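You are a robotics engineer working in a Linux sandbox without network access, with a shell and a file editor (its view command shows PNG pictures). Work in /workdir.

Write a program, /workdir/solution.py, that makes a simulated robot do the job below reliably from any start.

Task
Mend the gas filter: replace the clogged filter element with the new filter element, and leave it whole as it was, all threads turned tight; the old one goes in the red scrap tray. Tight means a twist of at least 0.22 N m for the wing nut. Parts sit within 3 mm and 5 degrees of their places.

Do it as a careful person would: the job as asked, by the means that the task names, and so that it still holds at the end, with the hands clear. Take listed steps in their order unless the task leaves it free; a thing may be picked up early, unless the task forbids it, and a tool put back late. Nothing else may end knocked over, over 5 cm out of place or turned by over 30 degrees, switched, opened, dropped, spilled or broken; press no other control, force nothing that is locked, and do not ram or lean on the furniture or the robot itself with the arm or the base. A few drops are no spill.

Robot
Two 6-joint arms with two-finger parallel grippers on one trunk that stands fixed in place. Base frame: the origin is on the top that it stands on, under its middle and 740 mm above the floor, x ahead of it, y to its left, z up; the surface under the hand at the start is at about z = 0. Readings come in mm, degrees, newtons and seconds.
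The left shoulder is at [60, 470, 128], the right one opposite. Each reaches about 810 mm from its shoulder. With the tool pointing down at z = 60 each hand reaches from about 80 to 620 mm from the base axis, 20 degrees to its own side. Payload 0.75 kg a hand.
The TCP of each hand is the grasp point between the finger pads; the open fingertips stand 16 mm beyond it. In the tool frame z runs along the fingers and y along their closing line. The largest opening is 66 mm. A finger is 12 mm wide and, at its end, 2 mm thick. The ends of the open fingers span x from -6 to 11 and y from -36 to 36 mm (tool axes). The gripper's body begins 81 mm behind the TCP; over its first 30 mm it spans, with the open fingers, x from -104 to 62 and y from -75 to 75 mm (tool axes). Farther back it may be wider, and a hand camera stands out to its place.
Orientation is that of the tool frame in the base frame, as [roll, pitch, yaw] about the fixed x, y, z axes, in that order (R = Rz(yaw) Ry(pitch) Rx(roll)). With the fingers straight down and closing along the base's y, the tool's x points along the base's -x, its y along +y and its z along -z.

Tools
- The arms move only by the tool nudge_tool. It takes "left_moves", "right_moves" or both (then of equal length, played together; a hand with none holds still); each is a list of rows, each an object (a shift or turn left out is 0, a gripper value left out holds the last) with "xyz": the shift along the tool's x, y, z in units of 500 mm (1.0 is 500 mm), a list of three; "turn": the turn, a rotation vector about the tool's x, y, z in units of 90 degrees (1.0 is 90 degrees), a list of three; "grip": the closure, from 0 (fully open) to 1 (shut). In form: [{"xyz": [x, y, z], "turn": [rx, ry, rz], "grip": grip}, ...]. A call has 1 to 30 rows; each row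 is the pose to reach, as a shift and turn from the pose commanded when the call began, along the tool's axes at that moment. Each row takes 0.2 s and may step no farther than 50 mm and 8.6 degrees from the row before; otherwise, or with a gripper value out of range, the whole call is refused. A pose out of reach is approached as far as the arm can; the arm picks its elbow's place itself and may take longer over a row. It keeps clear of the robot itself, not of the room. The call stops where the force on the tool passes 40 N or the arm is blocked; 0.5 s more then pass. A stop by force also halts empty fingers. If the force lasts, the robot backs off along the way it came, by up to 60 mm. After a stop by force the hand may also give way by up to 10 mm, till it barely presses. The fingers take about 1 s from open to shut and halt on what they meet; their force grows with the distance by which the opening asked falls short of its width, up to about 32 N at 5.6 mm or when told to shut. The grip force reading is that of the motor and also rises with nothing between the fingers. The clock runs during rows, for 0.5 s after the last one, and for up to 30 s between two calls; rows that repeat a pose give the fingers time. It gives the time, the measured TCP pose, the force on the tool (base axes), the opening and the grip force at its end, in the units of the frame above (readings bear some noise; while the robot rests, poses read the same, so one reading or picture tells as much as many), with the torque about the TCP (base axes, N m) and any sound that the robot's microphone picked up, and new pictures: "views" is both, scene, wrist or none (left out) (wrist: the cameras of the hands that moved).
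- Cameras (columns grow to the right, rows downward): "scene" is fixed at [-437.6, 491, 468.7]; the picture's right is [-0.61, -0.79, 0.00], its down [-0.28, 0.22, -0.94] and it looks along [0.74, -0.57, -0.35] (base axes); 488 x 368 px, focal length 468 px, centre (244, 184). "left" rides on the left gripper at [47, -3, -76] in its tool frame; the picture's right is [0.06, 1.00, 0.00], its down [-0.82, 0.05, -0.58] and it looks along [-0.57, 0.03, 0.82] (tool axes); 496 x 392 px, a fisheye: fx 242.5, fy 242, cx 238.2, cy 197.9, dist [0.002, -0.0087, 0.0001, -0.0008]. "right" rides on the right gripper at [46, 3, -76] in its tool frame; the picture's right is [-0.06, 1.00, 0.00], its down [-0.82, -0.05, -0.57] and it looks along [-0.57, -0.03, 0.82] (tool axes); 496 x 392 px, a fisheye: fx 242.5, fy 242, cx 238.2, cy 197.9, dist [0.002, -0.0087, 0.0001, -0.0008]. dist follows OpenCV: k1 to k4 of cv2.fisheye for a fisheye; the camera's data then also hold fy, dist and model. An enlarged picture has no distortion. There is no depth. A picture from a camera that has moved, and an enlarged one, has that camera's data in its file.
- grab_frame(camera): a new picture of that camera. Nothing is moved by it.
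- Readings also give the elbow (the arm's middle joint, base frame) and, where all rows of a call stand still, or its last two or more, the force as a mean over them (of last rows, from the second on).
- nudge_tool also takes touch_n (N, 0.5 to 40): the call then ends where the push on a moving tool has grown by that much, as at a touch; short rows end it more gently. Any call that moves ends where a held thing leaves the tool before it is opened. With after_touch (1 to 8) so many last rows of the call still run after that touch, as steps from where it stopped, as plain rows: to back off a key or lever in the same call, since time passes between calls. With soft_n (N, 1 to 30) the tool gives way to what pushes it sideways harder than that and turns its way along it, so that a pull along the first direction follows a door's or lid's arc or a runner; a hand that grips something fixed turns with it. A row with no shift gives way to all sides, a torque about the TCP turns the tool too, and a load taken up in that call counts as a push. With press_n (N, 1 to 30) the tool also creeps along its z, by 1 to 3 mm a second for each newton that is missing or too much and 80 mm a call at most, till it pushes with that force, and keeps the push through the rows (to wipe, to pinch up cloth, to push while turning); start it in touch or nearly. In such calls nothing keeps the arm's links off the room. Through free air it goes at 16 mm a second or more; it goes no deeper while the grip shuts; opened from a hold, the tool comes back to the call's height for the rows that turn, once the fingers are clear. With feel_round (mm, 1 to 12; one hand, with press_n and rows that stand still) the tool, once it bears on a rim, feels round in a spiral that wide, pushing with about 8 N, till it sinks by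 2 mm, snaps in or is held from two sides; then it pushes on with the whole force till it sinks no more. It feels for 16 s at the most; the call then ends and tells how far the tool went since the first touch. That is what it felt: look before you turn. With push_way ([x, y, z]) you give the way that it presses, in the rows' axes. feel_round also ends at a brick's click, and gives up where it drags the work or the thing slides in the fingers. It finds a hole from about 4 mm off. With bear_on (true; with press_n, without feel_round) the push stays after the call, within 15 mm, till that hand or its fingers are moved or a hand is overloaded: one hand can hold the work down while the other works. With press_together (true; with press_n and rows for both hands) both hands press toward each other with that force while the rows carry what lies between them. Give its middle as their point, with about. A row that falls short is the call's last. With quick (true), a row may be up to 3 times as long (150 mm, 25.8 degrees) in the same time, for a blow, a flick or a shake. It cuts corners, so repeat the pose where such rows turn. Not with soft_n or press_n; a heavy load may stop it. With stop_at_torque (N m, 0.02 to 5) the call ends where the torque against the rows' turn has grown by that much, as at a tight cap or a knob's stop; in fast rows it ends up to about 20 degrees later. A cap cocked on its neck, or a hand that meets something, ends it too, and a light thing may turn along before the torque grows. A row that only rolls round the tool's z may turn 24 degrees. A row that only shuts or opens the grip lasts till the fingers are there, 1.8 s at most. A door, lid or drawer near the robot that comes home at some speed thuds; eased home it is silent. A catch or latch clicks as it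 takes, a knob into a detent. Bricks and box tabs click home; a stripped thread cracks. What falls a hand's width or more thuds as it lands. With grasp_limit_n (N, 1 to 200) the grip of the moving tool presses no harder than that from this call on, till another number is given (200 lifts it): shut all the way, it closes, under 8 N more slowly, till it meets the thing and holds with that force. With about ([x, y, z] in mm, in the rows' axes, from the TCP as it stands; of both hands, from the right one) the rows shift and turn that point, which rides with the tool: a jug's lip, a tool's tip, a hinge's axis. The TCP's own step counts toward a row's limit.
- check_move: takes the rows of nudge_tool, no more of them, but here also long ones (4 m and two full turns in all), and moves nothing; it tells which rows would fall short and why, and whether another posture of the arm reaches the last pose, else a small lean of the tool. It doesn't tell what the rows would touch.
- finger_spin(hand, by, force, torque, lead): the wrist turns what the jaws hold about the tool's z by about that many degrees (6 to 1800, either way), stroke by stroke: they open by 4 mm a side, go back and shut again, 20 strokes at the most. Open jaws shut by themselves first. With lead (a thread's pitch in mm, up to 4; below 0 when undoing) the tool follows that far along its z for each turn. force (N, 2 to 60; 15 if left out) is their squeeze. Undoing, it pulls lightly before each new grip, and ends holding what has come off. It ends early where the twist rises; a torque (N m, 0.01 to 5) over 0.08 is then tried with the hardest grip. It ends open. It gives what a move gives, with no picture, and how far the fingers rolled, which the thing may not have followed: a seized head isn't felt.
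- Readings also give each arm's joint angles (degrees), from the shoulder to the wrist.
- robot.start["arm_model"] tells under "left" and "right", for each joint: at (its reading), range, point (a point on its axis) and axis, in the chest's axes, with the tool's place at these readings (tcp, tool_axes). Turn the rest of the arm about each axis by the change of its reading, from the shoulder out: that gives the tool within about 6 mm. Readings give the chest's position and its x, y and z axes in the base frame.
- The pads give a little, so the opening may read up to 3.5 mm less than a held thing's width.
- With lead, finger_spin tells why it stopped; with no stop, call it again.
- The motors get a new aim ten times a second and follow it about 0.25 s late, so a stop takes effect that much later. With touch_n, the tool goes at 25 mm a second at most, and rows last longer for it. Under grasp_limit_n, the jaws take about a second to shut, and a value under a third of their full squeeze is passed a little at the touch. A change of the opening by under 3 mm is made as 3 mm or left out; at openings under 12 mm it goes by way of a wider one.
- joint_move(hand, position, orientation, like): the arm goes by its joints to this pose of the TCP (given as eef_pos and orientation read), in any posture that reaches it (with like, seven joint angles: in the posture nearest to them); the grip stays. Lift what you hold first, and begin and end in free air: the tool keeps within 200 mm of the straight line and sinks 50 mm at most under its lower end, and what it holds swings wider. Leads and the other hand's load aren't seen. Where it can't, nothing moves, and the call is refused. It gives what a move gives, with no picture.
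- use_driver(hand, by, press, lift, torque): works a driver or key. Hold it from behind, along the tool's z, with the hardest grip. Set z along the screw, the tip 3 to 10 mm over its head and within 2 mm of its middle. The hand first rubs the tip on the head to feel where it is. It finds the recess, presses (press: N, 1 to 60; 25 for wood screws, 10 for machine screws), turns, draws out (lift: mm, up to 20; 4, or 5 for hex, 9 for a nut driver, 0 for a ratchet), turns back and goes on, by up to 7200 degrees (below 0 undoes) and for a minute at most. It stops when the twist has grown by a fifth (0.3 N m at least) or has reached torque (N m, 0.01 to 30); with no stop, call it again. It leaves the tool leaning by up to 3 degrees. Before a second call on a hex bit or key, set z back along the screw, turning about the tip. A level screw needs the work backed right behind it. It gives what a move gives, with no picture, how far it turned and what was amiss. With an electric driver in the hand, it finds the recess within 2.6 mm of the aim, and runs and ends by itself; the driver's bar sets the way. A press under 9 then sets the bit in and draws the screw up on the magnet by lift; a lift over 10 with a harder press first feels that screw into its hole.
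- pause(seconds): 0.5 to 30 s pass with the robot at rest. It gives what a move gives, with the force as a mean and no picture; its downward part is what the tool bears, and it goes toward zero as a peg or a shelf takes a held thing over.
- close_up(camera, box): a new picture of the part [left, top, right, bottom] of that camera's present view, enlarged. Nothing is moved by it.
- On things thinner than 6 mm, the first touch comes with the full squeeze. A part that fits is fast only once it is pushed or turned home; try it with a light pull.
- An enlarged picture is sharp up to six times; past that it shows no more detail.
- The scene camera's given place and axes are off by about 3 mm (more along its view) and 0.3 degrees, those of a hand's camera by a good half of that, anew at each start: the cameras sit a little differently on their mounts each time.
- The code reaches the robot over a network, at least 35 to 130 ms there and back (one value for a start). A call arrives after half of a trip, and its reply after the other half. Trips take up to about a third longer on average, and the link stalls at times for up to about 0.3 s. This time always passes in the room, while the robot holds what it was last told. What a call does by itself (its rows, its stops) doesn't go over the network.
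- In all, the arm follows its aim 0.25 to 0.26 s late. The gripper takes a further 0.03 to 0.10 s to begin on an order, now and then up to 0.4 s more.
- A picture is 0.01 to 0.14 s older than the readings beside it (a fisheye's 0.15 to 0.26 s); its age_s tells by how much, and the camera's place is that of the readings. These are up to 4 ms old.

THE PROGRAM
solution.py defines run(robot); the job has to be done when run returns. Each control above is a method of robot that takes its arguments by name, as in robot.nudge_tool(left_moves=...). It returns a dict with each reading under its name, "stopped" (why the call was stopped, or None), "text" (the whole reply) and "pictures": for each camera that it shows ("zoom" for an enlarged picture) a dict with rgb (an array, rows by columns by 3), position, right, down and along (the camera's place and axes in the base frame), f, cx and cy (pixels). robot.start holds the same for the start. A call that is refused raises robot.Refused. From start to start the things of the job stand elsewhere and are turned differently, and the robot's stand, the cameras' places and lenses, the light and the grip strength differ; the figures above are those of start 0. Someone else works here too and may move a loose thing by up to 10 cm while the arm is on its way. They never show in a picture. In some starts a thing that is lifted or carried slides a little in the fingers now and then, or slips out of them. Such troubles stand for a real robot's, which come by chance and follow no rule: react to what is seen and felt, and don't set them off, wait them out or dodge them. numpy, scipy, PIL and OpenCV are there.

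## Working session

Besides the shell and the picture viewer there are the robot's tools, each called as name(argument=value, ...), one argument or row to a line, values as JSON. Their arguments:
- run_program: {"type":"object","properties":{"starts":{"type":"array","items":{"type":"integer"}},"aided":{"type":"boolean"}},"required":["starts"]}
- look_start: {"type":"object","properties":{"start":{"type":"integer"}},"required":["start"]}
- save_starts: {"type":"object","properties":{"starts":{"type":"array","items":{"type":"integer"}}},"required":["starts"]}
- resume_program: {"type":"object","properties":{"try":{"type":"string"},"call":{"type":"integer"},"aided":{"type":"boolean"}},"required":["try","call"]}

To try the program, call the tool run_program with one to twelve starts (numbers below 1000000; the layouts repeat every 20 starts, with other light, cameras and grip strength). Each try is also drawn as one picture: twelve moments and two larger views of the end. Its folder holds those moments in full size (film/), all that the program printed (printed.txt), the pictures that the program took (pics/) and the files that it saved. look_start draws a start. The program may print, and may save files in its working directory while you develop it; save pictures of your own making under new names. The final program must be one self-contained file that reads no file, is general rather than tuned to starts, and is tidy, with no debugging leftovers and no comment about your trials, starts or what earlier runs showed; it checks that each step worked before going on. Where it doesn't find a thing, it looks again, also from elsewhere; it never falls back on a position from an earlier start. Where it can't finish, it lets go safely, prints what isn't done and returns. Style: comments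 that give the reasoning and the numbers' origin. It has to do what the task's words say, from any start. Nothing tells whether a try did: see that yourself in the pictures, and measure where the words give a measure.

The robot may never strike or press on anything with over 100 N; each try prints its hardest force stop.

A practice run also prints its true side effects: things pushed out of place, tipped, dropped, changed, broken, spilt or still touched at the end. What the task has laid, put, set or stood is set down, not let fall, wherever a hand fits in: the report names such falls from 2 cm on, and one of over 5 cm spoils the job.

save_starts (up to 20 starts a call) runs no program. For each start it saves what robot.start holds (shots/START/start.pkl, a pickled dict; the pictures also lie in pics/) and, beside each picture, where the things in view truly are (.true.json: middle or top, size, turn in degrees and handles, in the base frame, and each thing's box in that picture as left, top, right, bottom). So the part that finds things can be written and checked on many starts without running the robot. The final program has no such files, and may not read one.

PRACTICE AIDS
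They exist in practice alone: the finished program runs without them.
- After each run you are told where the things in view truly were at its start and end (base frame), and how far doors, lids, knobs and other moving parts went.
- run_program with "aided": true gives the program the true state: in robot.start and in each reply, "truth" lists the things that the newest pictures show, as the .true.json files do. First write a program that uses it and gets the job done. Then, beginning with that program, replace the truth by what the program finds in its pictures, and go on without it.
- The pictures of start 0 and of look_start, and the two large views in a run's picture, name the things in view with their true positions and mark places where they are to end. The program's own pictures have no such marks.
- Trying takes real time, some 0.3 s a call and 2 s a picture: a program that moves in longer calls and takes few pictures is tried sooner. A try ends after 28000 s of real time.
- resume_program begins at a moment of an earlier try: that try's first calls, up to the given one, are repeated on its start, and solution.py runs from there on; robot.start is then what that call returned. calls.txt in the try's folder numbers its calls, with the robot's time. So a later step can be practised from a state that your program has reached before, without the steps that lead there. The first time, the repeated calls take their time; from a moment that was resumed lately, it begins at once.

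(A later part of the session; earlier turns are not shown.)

```bash
cd /workdir && cat src/40_hand.py src/45_room.py
```

```text
# ---------------------------------------------------------------- one arm

class Trouble(Exception):
    """A step did not work."""


class Blocked(Trouble):
    """The hand did not get where it was sent."""


class Lost(Trouble):
    """A thing is no longer in the fingers, or in the place, where it should be."""


class Chain:
    """The six turning joints of an arm, from robot.start['arm_model']."""
    USED = [0, 1, 3, 4, 5, 6]   # the third of the seven readings is a joint that this arm lacks

    def __init__(self, start, side):
        model, chest = start['arm_model'][side], np.array(start['chest position'])
        self.zero, self.limits = np.array(model['at'])[self.USED], np.array(model['range'])[self.USED]
        self.points, self.axes = np.array(model['point'])[self.USED] + chest, np.array(model['axis'])[self.USED]
        self.axes /= np.linalg.norm(self.axes, axis=1)[:, None]
        u, _, vt = np.linalg.svd(np.array(model['tool_axes']).T)
        self.tcp, self.tool = np.array(model['tcp']) + chest, u @ vt

    def forward(self, q):
        """The TCP, the tool's axes, and their change per degree of each joint."""
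        turn, shift, axes, points = np.eye(3), np.zeros(3), [], []
        for axis, point, joint in zip(self.axes, self.points, rotation(self.axes * (q - self.zero)[:, None])):
            axes.append(turn @ axis)
            points.append(turn @ point + shift)
            turn, shift = turn @ joint, shift + turn @ (point - joint @ point)
        tcp = turn @ self.tcp + shift
        return tcp, turn @ self.tool, np.r_[np.radians(np.cross(axes, tcp - np.array(points))).T, np.array(axes).T]

    def inverse(self, tcp, axes, q):
        """The joints for that pose, from q on; None where it is out of reach."""
        q = np.array(q, float)
        for _ in range(60):
            p, turn, jacobian = self.forward(q)
            miss = np.r_[tcp - p, rotvec(axes @ turn.T)]
            if np.abs(miss).max() < 1e-3:
                return q
            step = np.linalg.solve(jacobian.T @ jacobian + 1e-4 * np.eye(6), jacobian.T @ miss)
            q += step * min(1, 20 / np.abs(step).max())
        return None


class Hand:
    """Moves one hand to true poses. The readings are off by up to 12 degrees and 15 mm, but mostly by fixed
    offsets of the joints, which are learnt from the hand camera's pictures of the valve (see `learn`)."""

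    # What is learnt, and how large it may be: six joint offsets, a shift of the arm, one of the tool,
    # and the sag of shoulder and elbow with the reach.
    ERROR_SIZE = np.array([4, 2, 2, 6, 5, 5, 20, 20, 8, 0.7, 0.7, 0.7, 0.4, 0.4])
    PLAY = np.array([0.05, 0.04, 0.04, 0.06, 0.06, 0.2])   # what is left over, degrees a joint

    def __init__(self, robot, side):
        self.robot, self.side, self.chain = robot, side, Chain(robot.start, side)
        self.errors, self.play, self.sightings = np.zeros(len(self.ERROR_SIZE)), np.zeros(6), []
        # Friction leaves each joint behind its command by up to `band`; `slack` is by how much just now.
        self.band, self.slack = np.array([0.15, 0.6, 0.27, 0.18, 0.13, 0.1]), np.zeros(6)
        self.note(robot.start)
        first = View(robot.start['pictures'][side])
        self.gain, self.lens = first.gain, first
        self.mount, self.mount_axes = self.read_axes.T @ (first.pos - self.read_pos), self.read_axes.T @ first.axes

    # ---- readings

    def note(self, reply):
        key = self.side + '_'
        self.read_pos = np.array(reply[key + 'eef_pos'], float)
        self.read_axes = Rotation.from_euler('xyz', reply[key + 'orientation'], degrees=True).as_matrix()
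        self.force, self.torque = np.array(reply[key + 'wrist_force']), np.array(reply[key + 'ft_torque'])
        self.opening, self.reply = reply[key + 'gripper_width'], reply
        self.q = np.array(reply[key + 'joint angles'])[Chain.USED]
        self._sharpen()
        return reply

    def _sharpen(self):
        """The joints read to 0.1 degree, nearly 1 mm at the hand; the pose reads finer, so take them from it."""
        q = self.chain.inverse(self.read_pos, self.read_axes, self.q)
        if q is not None and np.abs(q - self.q).max() < 2:
            self.q = q
        self.pos, self.axes, _ = self.true_pose(self.q + self.play)

    def true_pose(self, q):
        """The true TCP and axes at these joint readings, and their change with each learnt error."""
        e, (p, _, _) = self.errors, self.chain.forward(q)
        reach = np.hypot(*(p - self.chain.points[0])[:2]) / 400 - 1
        p, axes, jacobian = self.chain.forward(q + e[:6] + np.r_[0, e[12:] * reach, 0, 0, 0])
        slope = np.c_[jacobian, np.eye(6, 3), np.eye(6, 3) @ axes, jacobian[:, 1:3] * reach]
        return p + e[6:9] + axes @ e[9:12], axes, slope

    def joints_for(self, pos, axes, near=None):
        """The joint readings at which the hand truly has that pose; None where it is out of reach."""
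        e, near = self.errors, self.q if near is None else near
        q = self.chain.inverse(pos - e[6:9] - axes @ e[9:12], axes, near + e[:6])
        if q is None:
            return None
        reach = np.hypot(*(self.chain.forward(q - e[:6])[0] - self.chain.points[0])[:2]) / 400 - 1
        return q - e[:6] - np.r_[0, e[12:] * reach, 0, 0, 0] - self.play

    def posture(self, pos, axes):
        """The joint readings for a pose that points about downward, whatever the arm's pose is now."""
        out = pos - 200 * axes[:, 2] - self.chain.points[1]   # the wrist is 200 mm behind the TCP
        if np.linalg.norm(out) > 604:                         # and 606 mm from the shoulder at the most
            return None
        heading = np.degrees(np.arctan2(out[1], out[0]))
        q = self.joints_for(pos, axes, np.array([heading, 15, 70, 0, 90, wrap(heading - yaw_of(axes))]))
        return None if q is None else np.r_[q[:5], wrap(q[5])]

    def reaches(self, pos, axes):
        """Whether the arm gets there with its joints clear of their limits and the elbow bent by 36 degrees;
        a straighter arm does not settle where it is sent."""
        q, (low, high) = self.posture(pos, axes), self.chain.limits.T
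        return q is not None and q[2] > 36 and (q > low + 3).all() and (q < high - 3).all()

    def learn(self, pos, axes, information):
        """Takes in a sighting of the hand's true pose and fits the errors to all sightings so far."""
        self.sightings.append((self.q.copy(), pos, axes, np.linalg.inv(information)))
        for _ in range(4 if len(self.sightings) < 6 else 2):
            normal, pull = np.diag(1 / self.ERROR_SIZE ** 2), -self.errors / self.ERROR_SIZE ** 2
            for q, seen_pos, seen_axes, blur in self.sightings:
                p, turn, slope = self.true_pose(q)
                miss = np.r_[seen_pos - p, rotvec(seen_axes @ turn.T)]
                loose = slope[:, :6] * self.PLAY ** 2
                weight = np.linalg.inv(blur + loose @ slope[:, :6].T)
                trust = 1 / (1 + miss @ weight @ miss / 30) if len(self.sightings) > 3 else 1
                normal, pull = normal + trust * slope.T @ weight @ slope, pull + trust * slope.T @ weight @ miss
            self.errors = self.errors + np.linalg.solve(normal, pull)
        self.play = loose.T @ weight @ miss   # what the newest sighting still differs by holds for here and now
        self._sharpen()

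    # ---- pictures

    def view_from(self, view, pos, axes):
        view = copy.copy(view)
        view.pos, view.axes = pos + axes @ self.mount, axes @ self.mount_axes
        return view

    def here(self, view):
        return self.view_from(view, self.pos, self.axes)

    def look(self, points=None, margin=10):
        """A picture of the hand's camera, placed at its true pose; with points, enlarged to show these."""
        self.rest()   # a picture is up to 0.26 s older than the readings
        if points is None:
            reply = self.robot.grab_frame(camera=self.side)
        else:
            pixels = self.here(self.lens).project(points)
            low = np.clip(pixels.min(0) - margin, 0, self.lens.size - 40)
            high = np.clip(pixels.max(0) + margin, low + 40, self.lens.size)
            reply = self.robot.close_up(camera=self.side, box=[int(v) for v in (*low, *high)])
        view = View(next(iter(reply['pictures'].values())), self.gain)
        self.gain = view.gain
        return self.here(view)

    def rest(self, seconds=0.5):
        self.note(self.robot.pause(seconds=seconds))

    # ---- moves

    def nudge(self, rows, **options):
        reply = self.note(self.robot.nudge_tool(**{self.side + '_moves': rows}, **options))
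        if reply['stopped']:   # the robot then takes the measured pose as its command
            self.slack = np.zeros(6)
            if 'left the tool' in reply['stopped']:
                raise Lost('a part slipped out of the fingers')
        return reply

    def row(self, pos, axes):
        """The row that leads from the pose read now to another pose in the readings' frame."""
        return {'xyz': list(self.read_axes.T @ (pos - self.read_pos) / 500),
                'turn': list(rotvec(self.read_axes.T @ axes) / 90)}

    def step(self, pos, axes, pace=25, **options):
        """One straight move, `pace` mm a row at most. Each joint is told to go farther by its slack."""
        start = self.q.copy()
        goal = self.joints_for(pos, axes)
        near = self.joints_for(0.9 * pos + 0.1 * self.pos, rotation(0.1 * rotvec(self.axes @ axes.T)) @ axes, goal)
        if goal is None or near is None:
            raise Trouble('a place is out of reach')
        change = goal - start
        way = np.sign(np.where(np.abs(change) > 2, goal - near, change))
        wanted = ramp(np.abs(change), 0.03, 0.12)   # smaller changes drown in the motors' jitter
        command = change + wanted * (way * self.band - self.slack)
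        end = self.row(*self.chain.forward(start + command)[:2])
        shift, turn = np.array(end['xyz']), np.array(end['turn'])
        n = int(np.clip(np.ceil(max(np.linalg.norm(shift) * 500 / pace, np.linalg.norm(turn) * 90 / 7)), 1, 30))
        self.play = self.play * (0.8 if np.abs(change).max() < 3 else 0)
        reply = self.nudge([{'xyz': list(shift * k / n), 'turn': list(turn * k / n)} for k in range(1, n + 1)],
                           **options)
        went = self.q - start
        slack = self.slack + command - went
        if reply['stopped']:
            return reply['stopped']
        turned_back = (np.abs(change) > 0.3) & (np.abs(change).max() < 8) & (way * self.slack < -0.5 * self.band)
        self.band += 0.2 * turned_back * (np.clip((slack - self.slack) * way / 2, 0.05, 1.2) - self.band)
        ran = (went * way > 0.25) | (np.abs(change) > 2)
        self.slack = np.where(ran, way * self.band, np.clip(slack, -self.band, self.band))
        return None

    def go(self, pos, axes, within=3.0, z_within=None, tries=10, pace=25):
        """Through free air to a pose. Each move lands about 1 mm off at random, so it is repeated till it is good."""
        held_back = 0
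        for k in range(tries + 1):
            miss, askew = pos - self.pos, np.linalg.norm(rotvec(axes @ self.axes.T))
            far = np.linalg.norm(miss)
            if apart(pos, self.pos) < within and abs(miss[2]) < (z_within or within) and askew < max(0.8, within / 2):
                return
            if k > 1 and far > 6: log('      miss', k, miss, self.force, self.q)
            # Friction alone reads up to 15 N; more than that against the move, twice running, is an obstacle.
            held_back = (held_back + 1) * (k > 0 and far > 4 and self.force @ miss < -18 * far)
            if held_back > 1 or (k < tries and self.step(pos, axes, pace)):
                raise Blocked('the hand met something on its way')
        if far > within + 6 or askew > 5:
            raise Blocked('the hand did not get where it was sent')

    def may_go(self, pos, axes):
        """Whether the robot's own body leaves room for that pose, and for 5 mm below it."""
        pos, axes, _ = self.chain.forward(self.posture(pos, axes))
        text = self.robot.check_move(**{self.side + '_moves': [self.row(pos - UP * 5, axes)]})['text']
        if 'every' not in text: log('      may_go', text)
        return "robot's body" not in text and 'no clear posture' not in text

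    def press(self, newtons, way, rows=6):
        """Lets the hand creep that way till it pushes with that force, for 0.2 s a row."""
        self.nudge([{}] * rows, press_n=newtons, push_way=list(self.axes.T @ way))
        self.slack = np.zeros(6)

    def relax(self):
        """Takes the slack out of the commands. Else the joints creep on, the shoulder by up to 5 mm at the hand."""
        self.nudge([self.row(*self.chain.forward(self.q - self.slack)[:2])])
        self.slack = np.zeros(6)

    def roll(self, angle, pace=22.5, **options):
        """Turns the wrist alone, clockwise seen from above."""
        n = int(np.ceil(abs(angle) / pace))
        self.play = self.play * 0.8
        return self.nudge([{'turn': [0, 0, angle * k / n / 90]} for k in range(1, n + 1)], **options)['stopped']

    def set_opening(self, width, **options):
        return self.nudge([{'grip': float(np.clip(1 - width / 66, 0, 1))}], **options)


# ---------------------------------------------------------------- free room

class Room:
    """Where the table is bare, on a 5 mm grid, and how high things may stand elsewhere."""
    CELL = 5

    def __init__(self):
        x, y = np.arange(-120, 640, self.CELL), np.arange(-600, 380, self.CELL)
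        self.points = np.stack([*np.meshgrid(x, y, indexing='ij'), np.zeros((len(x), len(y)))], -1)
        self.bare = np.zeros(self.points.shape[:2], bool)
        self.leaflet = None   # the middle of its front edge, and its axes with x leading back from there

    def at(self, grid, points):
        index = np.round((points[..., :2] - self.points[0, 0, :2]) / self.CELL).astype(int)
        return grid[tuple(np.moveaxis(np.clip(index, 0, np.array(grid.shape) - 1), -1, 0))]

    def take_in(self, view):
        self.bare |= view.match('teal', self.points) > 0.5

    def find_leaflet(self):
        """The leaflet is the only tall thing: a tent 420 mm wide that faces the robot. It shows as a straight
        edge of that length with bare table before it and beside its ends, and none behind."""
        along = np.linspace(-200, 200, 17)
        marks = [(1, [[-8, y, 0] for y in along]), (-1, [[x, y, 0] for x in (8, 60) for y in along]),
                 (0.5, [[x, y, 0] for x in (5, 15, 25) for y in (-220, 220)])]
        middles, best = np.mgrid[150:570:10, -300:300:10, 0:1].reshape(3, -1).T, 0.85
        for yaw in range(-45, 46, 3):
            score = sum(weight * self.at(self.bare, middles[:, None] + np.array(points) @ about_z(yaw).T).mean(1)
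                        for weight, points in marks)
            if score.max() > best:
                best, self.leaflet = score.max(), (middles[score.argmax()], about_z(yaw))
        log('leaflet', best, self.leaflet and (self.leaflet[0], rotvec(self.leaflet[1])[2]))

    def leaflet_height(self, points, margin=8):
        """It is 193 mm deep and 265 high, and its face rises 2 mm for each mm back; its sides are upright."""
        if self.leaflet is None:
            return np.zeros(points.shape[:-1])
        back, along, _ = np.moveaxis((points - self.leaflet[0]) @ self.leaflet[1], -1, 0)
        return np.clip(2 * (back + margin), 0, 265 + margin) * (np.abs(along) < 210 + margin) * (back < 193 + margin)

    def heights(self, columns):
        """columns: (middle, radius, height) of what is known. Whatever else hides the table is taken to rise
        as steeply as the leaflet."""
        known = np.max([(apart(self.points, middle) < radius) * height for middle, radius, height in columns], axis=0)
        depth = ndimage.distance_transform_edt(~self.bare & (known == 0)) * self.CELL
        return np.max([known, np.where(depth > self.CELL, 2 * depth, 0), self.leaflet_height(self.points)], axis=0)


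def hand_points(opening):
    """Points on the underside of the hand, in the tool frame: both fingers, the body and the camera."""
    fingers = [[x, side * (opening / 2 + 2 + 0.5 * up), TIP - up]
               for up in (0, 20, 40, 70) for side in (-1, 1) for x in (-6 - 0.2 * up, 11 + 0.2 * up)]
    body = [[x, y, -81] for x in np.linspace(-104, 62, 7) for y in np.linspace(-75, 75, 7)]
    return np.array(fingers + body + [[x, y, -66] for x in (35, 75) for y in (-22, 22)], float)
```

```bash
cd /workdir && cat src/50_job.py
```

```text
# ---------------------------------------------------------------- getting about and finding things

TRAVEL = 135   # the fingertips cross the table at this height, and a held part 10 mm lower: the filter is 122 high
YAWS = (0, 20, -20, 45, -45, 70, -70, 90, 110, 135, 160, 180)   # for round things, the handiest first


class Finder:
    """Moves the right hand about the table, and finds the things on it with that hand's camera."""

    def __init__(self, robot):
        self.robot = robot
        self.hand, self.other = Hand(robot, 'right'), Hand(robot, 'left')
        self.stud = self.valve_axes = None
        self.room, self.surveyed = Room(), False
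        self.nut, self.washer, self.bowl = wing_nut(), fibre_washer(), filter_bowl()
        self.old, self.new = clogged_element(), new_element()
        self.stand, self.tray = washer_stand(), scrap_tray()
        self.things = [self.nut, self.washer, self.bowl, self.old, self.new, self.stand, self.tray]
        self.held = None

    # ---- the valve, and the hand's true pose

    def on_valve(self, points):
        return np.asarray(points, float) @ self.valve_axes.T + self.stud

    def valve_yaw(self):
        return wrap(rotvec(self.valve_axes)[2], 180)

    def guess_valve(self, view):
        """The valve's stud and turn from one picture, roughly: round each green patch, try the plate's
        outline at every turn. It should be teal outside, not teal inside and brass beside the coil."""
        def rim(out):
            return np.array([[x, y, 4] for x in (-50 - out, 50 + out) for y in np.linspace(-70, 120, 10)]
                            + [[x, y, 4] for x in np.linspace(-45, 45, 5) for y in (-75 - out, 125 + out)])
        brass = np.array([[x, y, 46] for x in (-10, 0, 10) for y in (36, 42, 48)])
        offsets = np.array([[x, y, 0] for x in range(-20, 21, 8) for y in range(-20, 21, 8)])
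        guesses = []
        for blob in view.blobs(colour('green', view.rgb) > 0.5, least=40)[:4]:
            coil = at_height(view.on_plane(blob.mean(0), 70)[0], 0)
            for yaw in range(0, 360, 5):
                axes = about_z(yaw)
                studs = coil - axes @ [0, 72, 0] + offsets
                score = sum(weight * view.match(name, studs[:, None] + points @ axes.T).mean(1) for weight, name, points
                            in ((1, 'teal', rim(7)), (1, 'grey', rim(-7)), (0.5, 'yellow', brass)))
                guesses.append((score.max(), studs[score.argmax()], yaw))
        return max(guesses, key=lambda g: g[0])[1:] if guesses else None

    def find_valve(self):
        """Finds the valve in a first picture, and anchors all later places to it."""
        hand = self.hand
        view = hand.look()
        guess = self.guess_valve(view)
        if guess is None:
            return False
        stud, yaw = guess
        # The hand's tilt is unknown so far: try several, turning the camera about the valve.
        fits = [Fit(lambda x: placed(view.moved(x, stud), VALVE, stud, about_z(yaw)), [0, 0, 0, *tilt, 0],
                    [40, 40, 40, 12, 12, 12], (12, 8, 5, 3, 2))
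                for tilt in ((0, 0), (7, 0), (-7, 0), (0, 7), (0, -7))]
        fit = max(fits, key=lambda f: f.hits.sum())
        log('find_valve', stud, yaw, fit.x, fit.hits, fit.shares, fit=fit)
        if fit.shares[0] < 0.6 or fit.hits[1:].sum() < 25:
            return False
        # Of the hand's pose, the picture corrects tilt and height; place and heading stay as read.
        turn = rotation(fit.x[3:])
        pos, axes = stud + fit.x[:3] + turn @ (hand.pos - stud), turn @ hand.axes
        back = about_z(-rotvec(turn)[2])
        self.stud, self.valve_axes = at_height(hand.pos + back @ (stud - pos), 0), back @ about_z(yaw)
        hand.learn(at_height(hand.pos, pos[2]), back @ axes, np.diag(1 / np.array([4, 4, 4, 1, 1, 1]) ** 2.0))
        return True

    def sight_valve(self, reaches=(8, 4, 3, 2), sigma=(3, 1.5)):
        """Measures the hand's pose against the valve and learns from it. Returns by how many mm it was off,
        or None if the valve's outline was not seen."""
        hand = self.hand
        view = hand.look(self.on_valve(np.r_[VALVE[0][0], [[0, 0, 110]]]))
        pivot = hand.pos
        fit = Fit(lambda x: placed(view.moved(x, pivot), VALVE, self.stud, self.valve_axes), np.zeros(6),
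                  np.repeat(sigma, 3), reaches)
        log('sight', fit.x, fit.hits, fit.spread, fit=fit)
        if fit.hits[0] < 50 or fit.hits.sum() < 90:
            return None
        hand.learn(pivot + fit.x[:3], rotation(fit.x[3:]) @ hand.axes, fit.information)
        return np.linalg.norm(fit.x[:3])

    def measure_fingers(self):
        """The camera sits up to 4 mm off its given place on the hand; the fingertips show where it is."""
        hand = self.hand
        shape = finger_shape(hand.opening, 14)
        view = hand.look(np.concatenate([solid for solid, *_ in shape]) @ hand.axes.T + hand.pos, margin=18)
        view = hand.view_from(view, np.zeros(3), np.eye(3))
        fit = Fit(lambda x: placed(view.moved(np.r_[x, 0, 0, 0], np.zeros(3)), shape, np.zeros(3)), np.zeros(3),
                  [3, 3, 3], (40, 25, 12, 6, 3))
        log('fingers', fit.x, fit.hits, fit.spread, fit=fit)
        if fit.hits.min() < 30 or fit.spread.max() > 0.5:
            return False
        hand.mount = hand.mount + fit.x
        return True

    def prepare(self):
        """Clears the left hand away, finds the valve and learns how far the right arm's readings are off."""
        hand, other = self.hand, self.other
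        if other.pos[1] < 400:
            other.go(np.array([270, 440, max(other.pos[2], 300)]), DOWN, within=20)
        hand.set_opening(24)
        for x, y, yaw in ((220, -300, -30), (220, -300, -70), (260, -360, -30), (190, -150, 150), (200, -200, 0)):
            hand.go(np.array([x, y, 295.]), upright(yaw), within=10)
            if self.measure_fingers():   # it needs bare table behind the fingers
                break
        else:
            raise Trouble('the fingertips were not seen')
        hand.set_opening(66)
        for x, y in ((190, -150), (230, -110), (150, -100), (260, -200), (150, -220)):
            hand.go(np.array([x, y, 295.]), DOWN, within=10)
            if self.find_valve():
                break
        else:
            raise Trouble('the valve was not found')
        good = 0
        for offset, yaw in (((0, 0, 215), 0), ((-10, -60, 175), 50), ((0, 0, 145), 100), ((0, -30, 160), -60),
                            ((0, 0, 145), 0), ((-20, -40, 170), 20), ((0, 0, 145), 60), ((0, 0, 145), 0)):
            self.move_to(*self.pose(self.on_valve(offset), upright(yaw)), within=6)
            off = self.sight_valve((40, 25, 12, 6, 3, 2) if good < 2 else (20, 10, 5, 3, 2), (10, 4))
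            good += off is not None
            log('errors', hand.errors)
            if good >= 5 and off is not None and off < 2:
                break
        else:
            raise Trouble('the arm could not be measured against the valve')
        for thing in (self.old, self.bowl, self.washer, self.nut):
            thing.place, thing.on_stud = at_height(self.stud, thing.seat), True

    # ---- getting about

    def pose(self, point, axes=DOWN, offset=(PAD_X, 0, TIP)):
        """The hand's pose that brings `offset` (in the tool frame) to that point, with these axes or, where the
        point is far, leaning outward just enough."""
        out = at_height(point - self.hand.chain.points[0], 0)
        for lean in range(0, 50, 2):
            leaning = rotation(lean * np.cross(out / np.linalg.norm(out), UP)) @ axes
            if self.hand.reaches(point - leaning @ offset, leaning):
                return point - leaning @ offset, leaning
        return point - axes @ offset, axes

    def turn_to(self, pos, axes):
        """How far the hand yaws on its way to a pose, going the way round that the wrist's stops allow."""
        q = self.hand.posture(pos, axes)
        if q is None:
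            raise Trouble('a place is out of reach')
        return (q[0] - q[5]) - (self.hand.q[0] - self.hand.q[5])

    def move_to(self, pos, axes, **options):
        """Straight to a pose. A long turn goes in halves, since a move takes the shorter way round."""
        hand, turn = self.hand, self.turn_to(pos, axes)
        if abs(turn) > 150:
            hand.step(hand.pos, hand.axes @ about_z(-turn / 2))
        hand.go(pos, axes, **options)

    def travel(self, point, axes=DOWN):
        """Ends over the point. The hand sweeps 128 mm round the TCP, so it gives the mast that wide a berth."""
        to_mast = apart(np.linspace(self.hand.pos, point, 16), np.zeros(3))
        if to_mast.min() < min(128, to_mast[0] - 15, to_mast[-1] - 15):
            self.cross_to(np.array([180.0, 0, 0]), DOWN)
        self.cross_to(point, axes)

    def cross_to(self, point, axes):
        """Up, and straight across at a height that clears the valve and the leaflet."""
        hand = self.hand
        offset = self.held.grip[0] if self.held else np.array([PAD_X, 0, TIP])
        now, height = hand.pos + hand.axes @ offset, max(TRAVEL - 10 * bool(self.held), point[2])
        way = np.linspace(at_height(now, 0), at_height(point, 0), 16)
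        turn = self.turn_to(*self.pose(at_height(point, height), axes, offset))
        swept = np.array([(hand_points(66) - offset) @ upright(yaw).T + place
                          for yaw, place in zip(yaw_of(hand.axes) + np.linspace(0, turn, len(way)), way)])
        needed = np.maximum((self.room.leaflet_height(swept, 15) - swept[..., 2]).max(1), height)
        if needed.max() > height: log('      travel higher', needed.max(), needed[-1])
        if now[2] < needed.max() - 6:
            hand.go(*self.pose(at_height(now, needed.max()), hand.axes, offset), within=6)
        if needed.max() > needed[-1]:
            self.move_to(*self.pose(at_height(point, needed.max()), axes, offset), within=6)
        self.move_to(*self.pose(at_height(point, needed[-1]), axes, offset), within=4)

    def columns(self, but=()):
        """What is known to stand on the table: the valve, the robot's mast and right arm, and the loose things."""
        fixed = [(self.on_valve([x, y, 0]), 38, 5) for x in (-22, 22) for y in range(-50, 101, 25)]
        fixed += [(self.on_valve([0, y, 0]), radius, height) for y, radius, height in
                  ((-50, 20, 46), (0, 30, 62), (0, 25, 110), (36, 25, 46), (72, 26, 86), (110, 20, 46))]
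        fixed += [(np.zeros(3), 48, 70), (np.zeros(3), 30, 150), (self.hand.chain.points[0], 75, 400)]
        return fixed + [(t.place, t.radius + 4, 0.1 if t in but else t.place[2] + t.height) for t in self.things
                        if t.place is not None and t is not self.held]

    def best_pose(self, poses, opening, but=()):
        """The first of these poses that keeps the hand well clear of all else, with the least lean."""
        heights = self.room.heights(self.columns(but))
        grown = {margin: ndimage.maximum_filter(heights, 2 * margin // Room.CELL + 1) for margin in (5, 10, 15, 20)}
        scores = []
        for pos, axes in poses:
            points = hand_points(opening) @ axes.T + pos
            clear = [margin for margin, near in grown.items()
                     if (self.room.at(near, points) <= np.maximum(points[:, 2] - margin / 2, 0.1)).all()]
            room = 15 + max(clear) if clear else min(0, (points[:, 2] - self.room.at(heights, points)).min())
            scores.append(room - 1.5 * np.round(lean_of(axes)))
        for k in np.argsort(-np.array(scores), kind='stable'):
            if self.hand.reaches(*poses[k]) and self.hand.may_go(*poses[k]):
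                log('best_pose', yaw_of(poses[k][1]), 'lean', lean_of(poses[k][1]), 'score', scores[k], max(scores))
                return poses[k]
        raise Trouble('a place is out of reach')

    # ---- finding things

    def spot(self, view, thing, z):
        """The likeliest places of a thing in a wide picture, by the colours of its rings, the best first."""
        step = max(2, thing.marks[0][1] / 3.5)
        grid = np.mgrid[-60:560:step, -520:340:step, z:z + 1].reshape(3, -1).T
        name, radius, height = thing.marks[0]
        grid = grid[view.match(name, grid[:, None] + ring(radius, height, n=2)).max(1) > 0.5]
        if not len(grid):
            return []
        score = np.prod([view.match(name, grid[:, None] + ring(radius, height, n=12)).mean(1)
                         for name, radius, height in thing.marks], axis=0)
        found = []
        while score.max() > 0.3 and len(found) < 3:
            found.append(grid[score.argmax()])
            log('  spot', thing.name, found[-1], score.max())
            score[apart(grid, found[-1]) < thing.radius + 10] = 0
        return found

    def wing_angle(self, view, place):
        """The turn of the nut at which its wings' long upper edges lie on the strongest edges of the picture;
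        None if no wings are there."""
        edge = np.array([[side * r, 0, np.interp(r, [5, 10.9, 17], [9, 19.2, 19.2])]
                         for side in (-1, 1) for r in np.arange(7, 16.6, 0.8)])
        angles = np.arange(0, 180, 1.5)
        across = np.array([[0, y, 0] for y in (-2.2, -1.0, 1.0, 2.2)])
        points = np.einsum('aij,pkj->apki', rotation(np.outer(angles, UP)), edge[:, None] + across) + place
        rgb = view.sample(view.project(points.reshape(-1, 3))).reshape(points.shape)
        contrast = np.linalg.norm(rgb[:, :, [0, 3]] - rgb[:, :, [1, 2]], axis=-1)
        score = np.minimum(contrast, 40).mean(axis=(1, 2))
        log('  wings', angles[score.argmax()], score.max(), np.max(score[np.abs(wrap(angles - angles[score.argmax()], 180)) > 20]))
        return angles[score.argmax()] if score.max() > 22 else None   # wings give 30 to 40, all else under 20

    def measure(self, thing, guess, sigma=6):
        """Fits the thing's outline in an enlarged picture; if it is there, that is its place from now on."""
        view = self.hand.look(guess + cylinder(thing.radius + 12, 0, thing.height))
        reaches = [max(2, int(mm * view.scale(guess))) for mm in (0.7 * sigma, 0.4 * sigma, 1.2, 0.6)] + [2]

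        def fit_from(start, shape):
            return Fit(lambda x: placed(view, shape, x[:3], about_z(x[3])), start, [sigma, sigma, 1.2, 20], reaches)
        if thing is self.nut:
            place = fit_from([*guess, 0], thing.shape[:2]).x[:3]
            reaches = reaches[2:]
            starts = [[*place, self.wing_angle(view, place) or 0]]
        else:
            starts = [[*guess, thing.yaw + turn] for turn in ((0, 30, 60) if thing is self.stand else (0,))]
        fit = max((fit_from(start, thing.shape) for start in starts), key=lambda f: f.hits.sum())
        log('measure ' + thing.name, fit.x, fit.x[:3] - guess, fit.hits, fit.shares, fit.spread, fit=fit, data=keep_data(view, guess))
        if fit.shares[0] < 0.55 or fit.shares[:2].min() < 0.3 or fit.hits.sum() < 25 or abs(fit.x[2] - guess[2]) > 5:
            return False
        thing.place, thing.yaw = fit.x[:3], fit.x[3]
        return True

    def seen_on_stud(self, thing):
        """Looks whether the thing is on the stud, and how high. The hand must be over the valve."""
        self.sight_valve()
        seat = at_height(self.stud, thing.seat)
        view = self.hand.look(seat + cylinder(thing.radius + 8, 0, thing.height + 10))
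        if thing is self.nut:   # its thread is only 6 mm long: the height is known well enough from the turns
            place = at_height(seat, np.clip(thing.place[2], NUT_SEAT, STUD_TOP))
            yaw = self.wing_angle(view, place)
            thing.on_stud = yaw is not None
        else:
            reaches = [max(2, int(mm * view.scale(seat))) for mm in (2, 1.2, 0.6)] + [2]
            fit = max((Fit(lambda x: placed(view, thing.shape[:2], x), seat + UP * up, [0.5, 0.5, 3], reaches)
                       for up in (0, 4, 8, 12)), key=lambda f: f.hits.sum())
            log('on_stud ' + thing.name, fit.x - seat, fit.hits, fit.shares, fit=fit, data=keep_data(view, seat))
            place, yaw = fit.x, 0
            thing.on_stud = fit.shares[0] > 0.55 and apart(place, seat) < 5
        if thing.on_stud:
            thing.place, thing.yaw = place, yaw
        return thing.on_stud

    def look_for(self, thing, view):
        if thing is not self.tray:
            levels = (PEG_FOOT, 0) if thing is self.washer else (0,)
            return any(self.measure(thing, guess) for z in levels for guess in self.spot(view, thing, z))
        # The tray is the one red patch of 140 by 110 mm; seen aslant, its walls add up to 30 mm.
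        for blob in view.blobs(colour('red', view.rgb) > 0.5, least=600):
            middle, sides, angle = cv2.minAreaRect(view.on_plane(blob, 22)[:, :2].astype(np.float32))
            log('  tray', middle, sides)
            if 98 < min(sides) < 140 and 128 < max(sides) < 175:
                thing.place, thing.yaw = at_height(middle, 0), angle + 90 * (sides[1] > sides[0])
                return True
        return False

    def survey(self, wanted):
        """Looks over the table from several high places, till all the wanted things are found. The first time,
        it takes in four views at least, which show all of the table that the hand will cross."""
        for k, (x, y, z, yaw) in enumerate(((170, -40, 280, 0), (290, -130, 280, 0), (190, -260, 280, 0),
                                            (170, -150, 280, 150), (200, 0, 220, 90), (300, -300, 270, -40),
                                            (170, -300, 200, 150), (330, -60, 200, 60))):
            self.travel(np.array([x, y, z], float), upright(yaw))
            view = self.hand.look()
            self.room.take_in(view)
            log('survey', k, data=keep_data(view))
            if k == 3 and not self.surveyed:
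                self.room.find_leaflet()
                self.surveyed = True
            wanted = [thing for thing in wanted if not self.look_for(thing, view)]
            if self.surveyed and not wanted:
                return
        raise Trouble('not found: ' + ', '.join(thing.name for thing in wanted))

    def view_of(self, thing):
        """Goes to where the camera has a good view of the thing's last known place, and takes a wide picture."""
        place, yaw = at_height(thing.place, 0), 0
        if thing is self.tray or apart(place, np.zeros(3)) < 130:
            # The tray is far and the mast is in the way: look from the valve's side, over the fingers.
            yaw = 120 if place[1] > -60 else 160
            place -= about_z(yaw) @ [130 if thing is self.tray else 90, 0, 0]
        self.travel(place, upright(yaw))
        view = self.hand.look()
        self.room.take_in(view)
        return view

    def find(self, thing):
        """Measures the thing's place afresh, and looks for it all over the table if someone has moved it."""
        for _ in range(4):
            before, view = thing.place, self.view_of(thing)
            if not (thing.shape and self.measure(thing, before) or self.look_for(thing, view)):
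                self.survey([thing])
            if apart(thing.place, before) < 25:
                return
        raise Trouble('the %s does not stay in its place' % thing.name)
```

```bash
cd /workdir && cat src/60_carry.py
```

```text
# ---------------------------------------------------------------- picking up and putting down

FLAT = 22.5   # the nut's hub has eight flats: it sits in the jaws with the wings this far off the tool's x
NUT_X = 2.5   # where the hub is held along the tool's x


class Carrier(Finder):
    """Picks things up, keeps track of how they lie in the fingers, and puts them down."""

    def foot(self):
        return self.hand.pos + self.hand.axes @ self.held.grip[0]

    def yaw_of_held(self):
        return np.degrees(np.arctan2(*(self.hand.axes @ self.held.grip[1])[1::-1, 0]))

    def pose_of_held(self, foot, yaw):
        """The hand's pose at which the held thing stands upright with its foot there."""
        origin, axes = self.held.grip
        hand_axes = upright(yaw) @ swing(axes[:, 2], -UP)
        return foot - hand_axes @ origin, hand_axes

    def close_on(self, thing):
        """Shuts the fingers, and tells whether they came to rest at the thing's width."""
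        hand = self.hand
        hand.relax()
        hand.set_opening(0, grasp_limit_n=thing.squeeze)
        show(hand, '  shut on ' + thing.name)
        if abs(hand.opening - thing.width) > 1.6:
            hand.set_opening(min(66, thing.width + 26))
            return False
        origin = hand.axes.T @ (thing.place - hand.pos)
        thing.grip = (origin * [1, 0, 1], hand.axes.T @ about_z(thing.yaw))   # the jaws centre it
        self.held = thing
        return True

    def still_held(self):
        """Measures how the held thing lies in the fingers, for it may have slid; False if it is not seen there."""
        hand, thing = self.hand, self.held
        origin, axes = thing.grip
        view = hand.look((cylinder(thing.radius + 6, -3, thing.height) @ axes.T + origin) @ hand.axes.T + hand.pos)
        if abs(hand.opening - thing.width) > 5:
            return False
        view = hand.view_from(view, np.zeros(3), np.eye(3))
        middle = thing.height * 0.5 * axes[:, 2]

        def pose(x):
            turn = rotation(x[3:])
            return origin + middle + x[:3] - turn @ middle, turn @ axes

        def fit_from(dx, dz, sigma, reaches):
            return Fit(lambda x: placed(view, thing.shape, *pose(x)), [dx, 0, dz, 0, 0, 0], sigma, reaches)
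        # The jaws fix y and the turn about x. A slide is believed only if it fits clearly better than none.
        fit = fit_from(0, 0, [1, 0.5, 1, 0.3, 0.5, 5], (8, 4, 3, 2))
        slid = max((fit_from(dx, dz, [3, 1, 3, 0.3, 3, 8], (16, 10, 5, 3, 2))
                    for dz in (0, 3, 6, 9) for dx in (0, -2, 2, -4, 4)), key=lambda f: f.hits.sum())
        log('   ', fit.x, fit.hits, slid.x, slid.hits)
        if slid.hits.sum() > 1.15 * fit.hits.sum():
            fit = slid
        log('grip ' + thing.name, fit.x, 'origin', pose(fit.x)[0], fit.hits, fit.shares, fit.spread, fit=fit, data=keep_data(view, thing.grip))
        if fit.hits.sum() < 60:   # a thing that is there gives 80 to 400
            return False
        thing.grip = pose(fit.x)
        return True

    def check_grip(self):
        if not self.still_held():
            raise Lost('the %s slipped in the fingers' % self.held.name)

    def let_go(self):
        """Opens the fingers and draws them up past the thing's top."""
        hand, thing = self.hand, self.held
        thing.place, thing.yaw = self.foot(), self.yaw_of_held()
        self.held = None
        hand.set_opening(min(66, thing.width + 20))
        hand.go(hand.pos - hand.axes[:, 2] * (thing.height - thing.tips + 14), hand.axes, within=4, pace=8)

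    def reach_for(self, thing, opening):
        """Brings the open fingers round the thing, on the stud or wherever it now stands. Tells whether it
        was still there at the last look."""
        hand, offset = self.hand, np.array([NUT_X if thing is self.nut else PAD_X, 0, TIP])
        if thing.on_stud:
            axes = upright(self.valve_yaw())
            self.travel(self.stud, axes)
            self.sight_valve()
            hand.set_opening(opening)
            hand.go(thing.place + UP * (thing.height + 6) - axes @ offset, axes, within=1.5)
        else:
            hand.set_opening(66)
            self.find(thing)
            yaws = YAWS
            if thing is self.nut:
                yaws = sorted(wrap(thing.yaw + np.array([-FLAT, FLAT, 180 - FLAT, 180 + FLAT])), key=abs)
            # Close to something tall, the hand leans about its closing line; the jaws then still stand upright.
            options = [upright(yaw) @ rotation([0, lean, 0]) for lean in (0, 10, -10, 20, -20, 30, -30) for yaw in yaws]
            tips = thing.place + UP * thing.tips
            _, axes = self.best_pose([(tips - a @ offset, a) for a in options], opening, but=[thing, self.stand])
            self.travel(thing.place, axes)
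            before = thing.place
            self.move_to(before + UP * (thing.height + 12) - axes @ offset, axes, within=2)
            if not self.measure(thing, before, 3) or apart(thing.place, before) > 10:
                return False
            hand.set_opening(opening)
        lies_flat = thing is self.washer and thing.place[2] < PEG_FOOT - 5   # then the tips go down to the table
        lean = np.sin(np.radians(lean_of(axes)))   # a leaning fingertip's corner is lower than its middle
        hand.go(thing.place + UP * ((2 if lies_flat else thing.tips) + 5 * lean) - axes @ offset, axes,
                within=1.2, pace=8)
        if lies_flat:
            hand.press(2, -UP)
        return True

    def take(self, thing):
        """Picks a thing up and lifts it clear."""
        hand = self.hand
        for _ in range(5):
            if not (self.reach_for(thing, min(66, thing.width + 26)) and self.close_on(thing)):
                if thing.on_stud:
                    self.travel(self.stud, hand.axes)
                    self.seen_on_stud(thing)
                continue
            clear = STUD_TOP + 8 if thing.on_stud else thing.place[2] + 15
            thing.on_stud, axes = False, hand.axes
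            for _ in range(8):   # in short steps, each set right sideways: it slides up a stud
                if self.foot()[2] < clear - 3:
                    hand.step(hand.pos + at_height(thing.place, min(clear, self.foot()[2] + 15)) - self.foot(), axes, 5)
            self.check_grip()
            if lean_of(axes) < 5 or thing is self.washer:
                return
            self.park()   # to take it again with the hand upright, as the stud needs it
        raise Trouble('the %s could not be picked up' % thing.name)

    def set_down(self, pos, axes):
        """Lowers the held thing till it stands, with the hand at about that pose, and lets go."""
        hand = self.hand
        self.move_to(pos + UP * 8, axes, within=4, pace=15)
        hand.press(4, -UP, rows=8)
        show(hand, '  set down, foot %s, over %.1f' % (self.foot(), hand.pos[2] - pos[2]))
        if hand.pos[2] > pos[2] + 8:
            raise Blocked('the %s did not get down to its place' % self.held.name)
        self.let_go()

    def bare_place(self):
        """Goes over a roomy place near the valve, where the hand can work upright, and sees that it is bare."""
        room = self.room
        reach = apart(room.points, self.hand.chain.points[0])
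        handy = (reach > 230) & (reach < 520) & (room.points[..., 0] > 50) & (apart(room.points, np.zeros(3)) > 160)
        for _ in range(4):
            free = ndimage.distance_transform_edt(room.heights(self.columns()) == 0) * Room.CELL
            score = np.minimum(free, 80) - 0.1 * apart(room.points, self.stud) + 1000 * handy
            place = room.points[np.unravel_index(score.argmax(), score.shape)]
            log('park', place, room.at(free, place))
            self.travel(place + [45, 0, 0])   # beyond it, so that the held thing does not hide it
            near = apart(room.points, place) < 36
            if self.hand.look().match('teal', room.points[near]).mean() > 0.9:
                return place
            room.bare[near] = False   # something has been put there meanwhile
        raise Trouble('no bare place was found on the table')

    def park(self):
        """Stands the held thing on bare table."""
        thing, place = self.held, self.bare_place()
        _, axes = self.best_pose([self.pose_of_held(place, yaw) for yaw in YAWS], 66)
        self.travel(place, axes)
        self.check_grip()
        self.set_down(*self.pose_of_held(place, yaw_of(axes)))
        if not self.measure(thing, at_height(thing.place, 0), 3):
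            raise Lost('the %s does not stand where it was put' % thing.name)

    def lay_down(self):
        """Feels down to the table with a thing that lies askew in the fingers, and lets go. With the hand
        leaning, a washer that has swung on edge comes to lie flat."""
        hand, thing, place = self.hand, self.held, self.bare_place()
        options = [upright(yaw) @ rotation([0, 25 * (thing is self.washer), 0]) for yaw in YAWS]
        pos, axes = self.best_pose([self.pose(place + UP * 10, axes) for axes in options], 66)
        self.travel(place, axes)
        self.move_to(pos + UP * 30, axes)
        hand.press(5, -UP, rows=20)
        self.let_go()
        thing.place = place

    def lower_over(self, axis, yaw, entry, seat):
        """Lowers the held thing over a pin at `axis`, till its foot is at `seat`. Its hole meets the pin
        with the foot at `entry`. Returns whether it went on."""
        hand = self.hand
        pos, axes = self.pose_of_held(at_height(axis, entry + 3), yaw)
        hand.go(pos, axes, within=1.5, pace=8)
        hand.go(pos, axes, within=0.6, z_within=1.5, tries=5, pace=8)
        log('  over pin', self.foot() - at_height(axis, entry))
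        # It is sent 4 mm past the entry, so on a rim it bears with 7 N at most; then the hand feels round a spiral.
        wanted = self.foot()[2]
        for k in range(12):
            stride = min(2.5, wanted - (entry - 4))
            wanted -= stride
            wiggle = about_z(135 * k) @ [0.25 * (k - 2), 0, 0] * (stride < 0.1)
            hand.step(at_height(pos + wiggle, hand.pos[2] - stride), axes, pace=2)
            log('  lower', k, self.foot() - at_height(axis, entry), 'F', hand.force, 'w', hand.opening)
            if self.foot()[2] < entry - 2.5:
                break
        else:
            hand.go(pos + UP * 6, axes, pace=8)
            return False
        while wanted > seat - 1.4:
            stride = min(8, wanted - seat + 1.5)
            wanted -= stride
            hand.step(at_height(pos, hand.pos[2] - stride), axes, pace=3)
            log('  on', self.foot() - at_height(axis, seat), 'F', hand.force, 'w', hand.opening)
        return True
```

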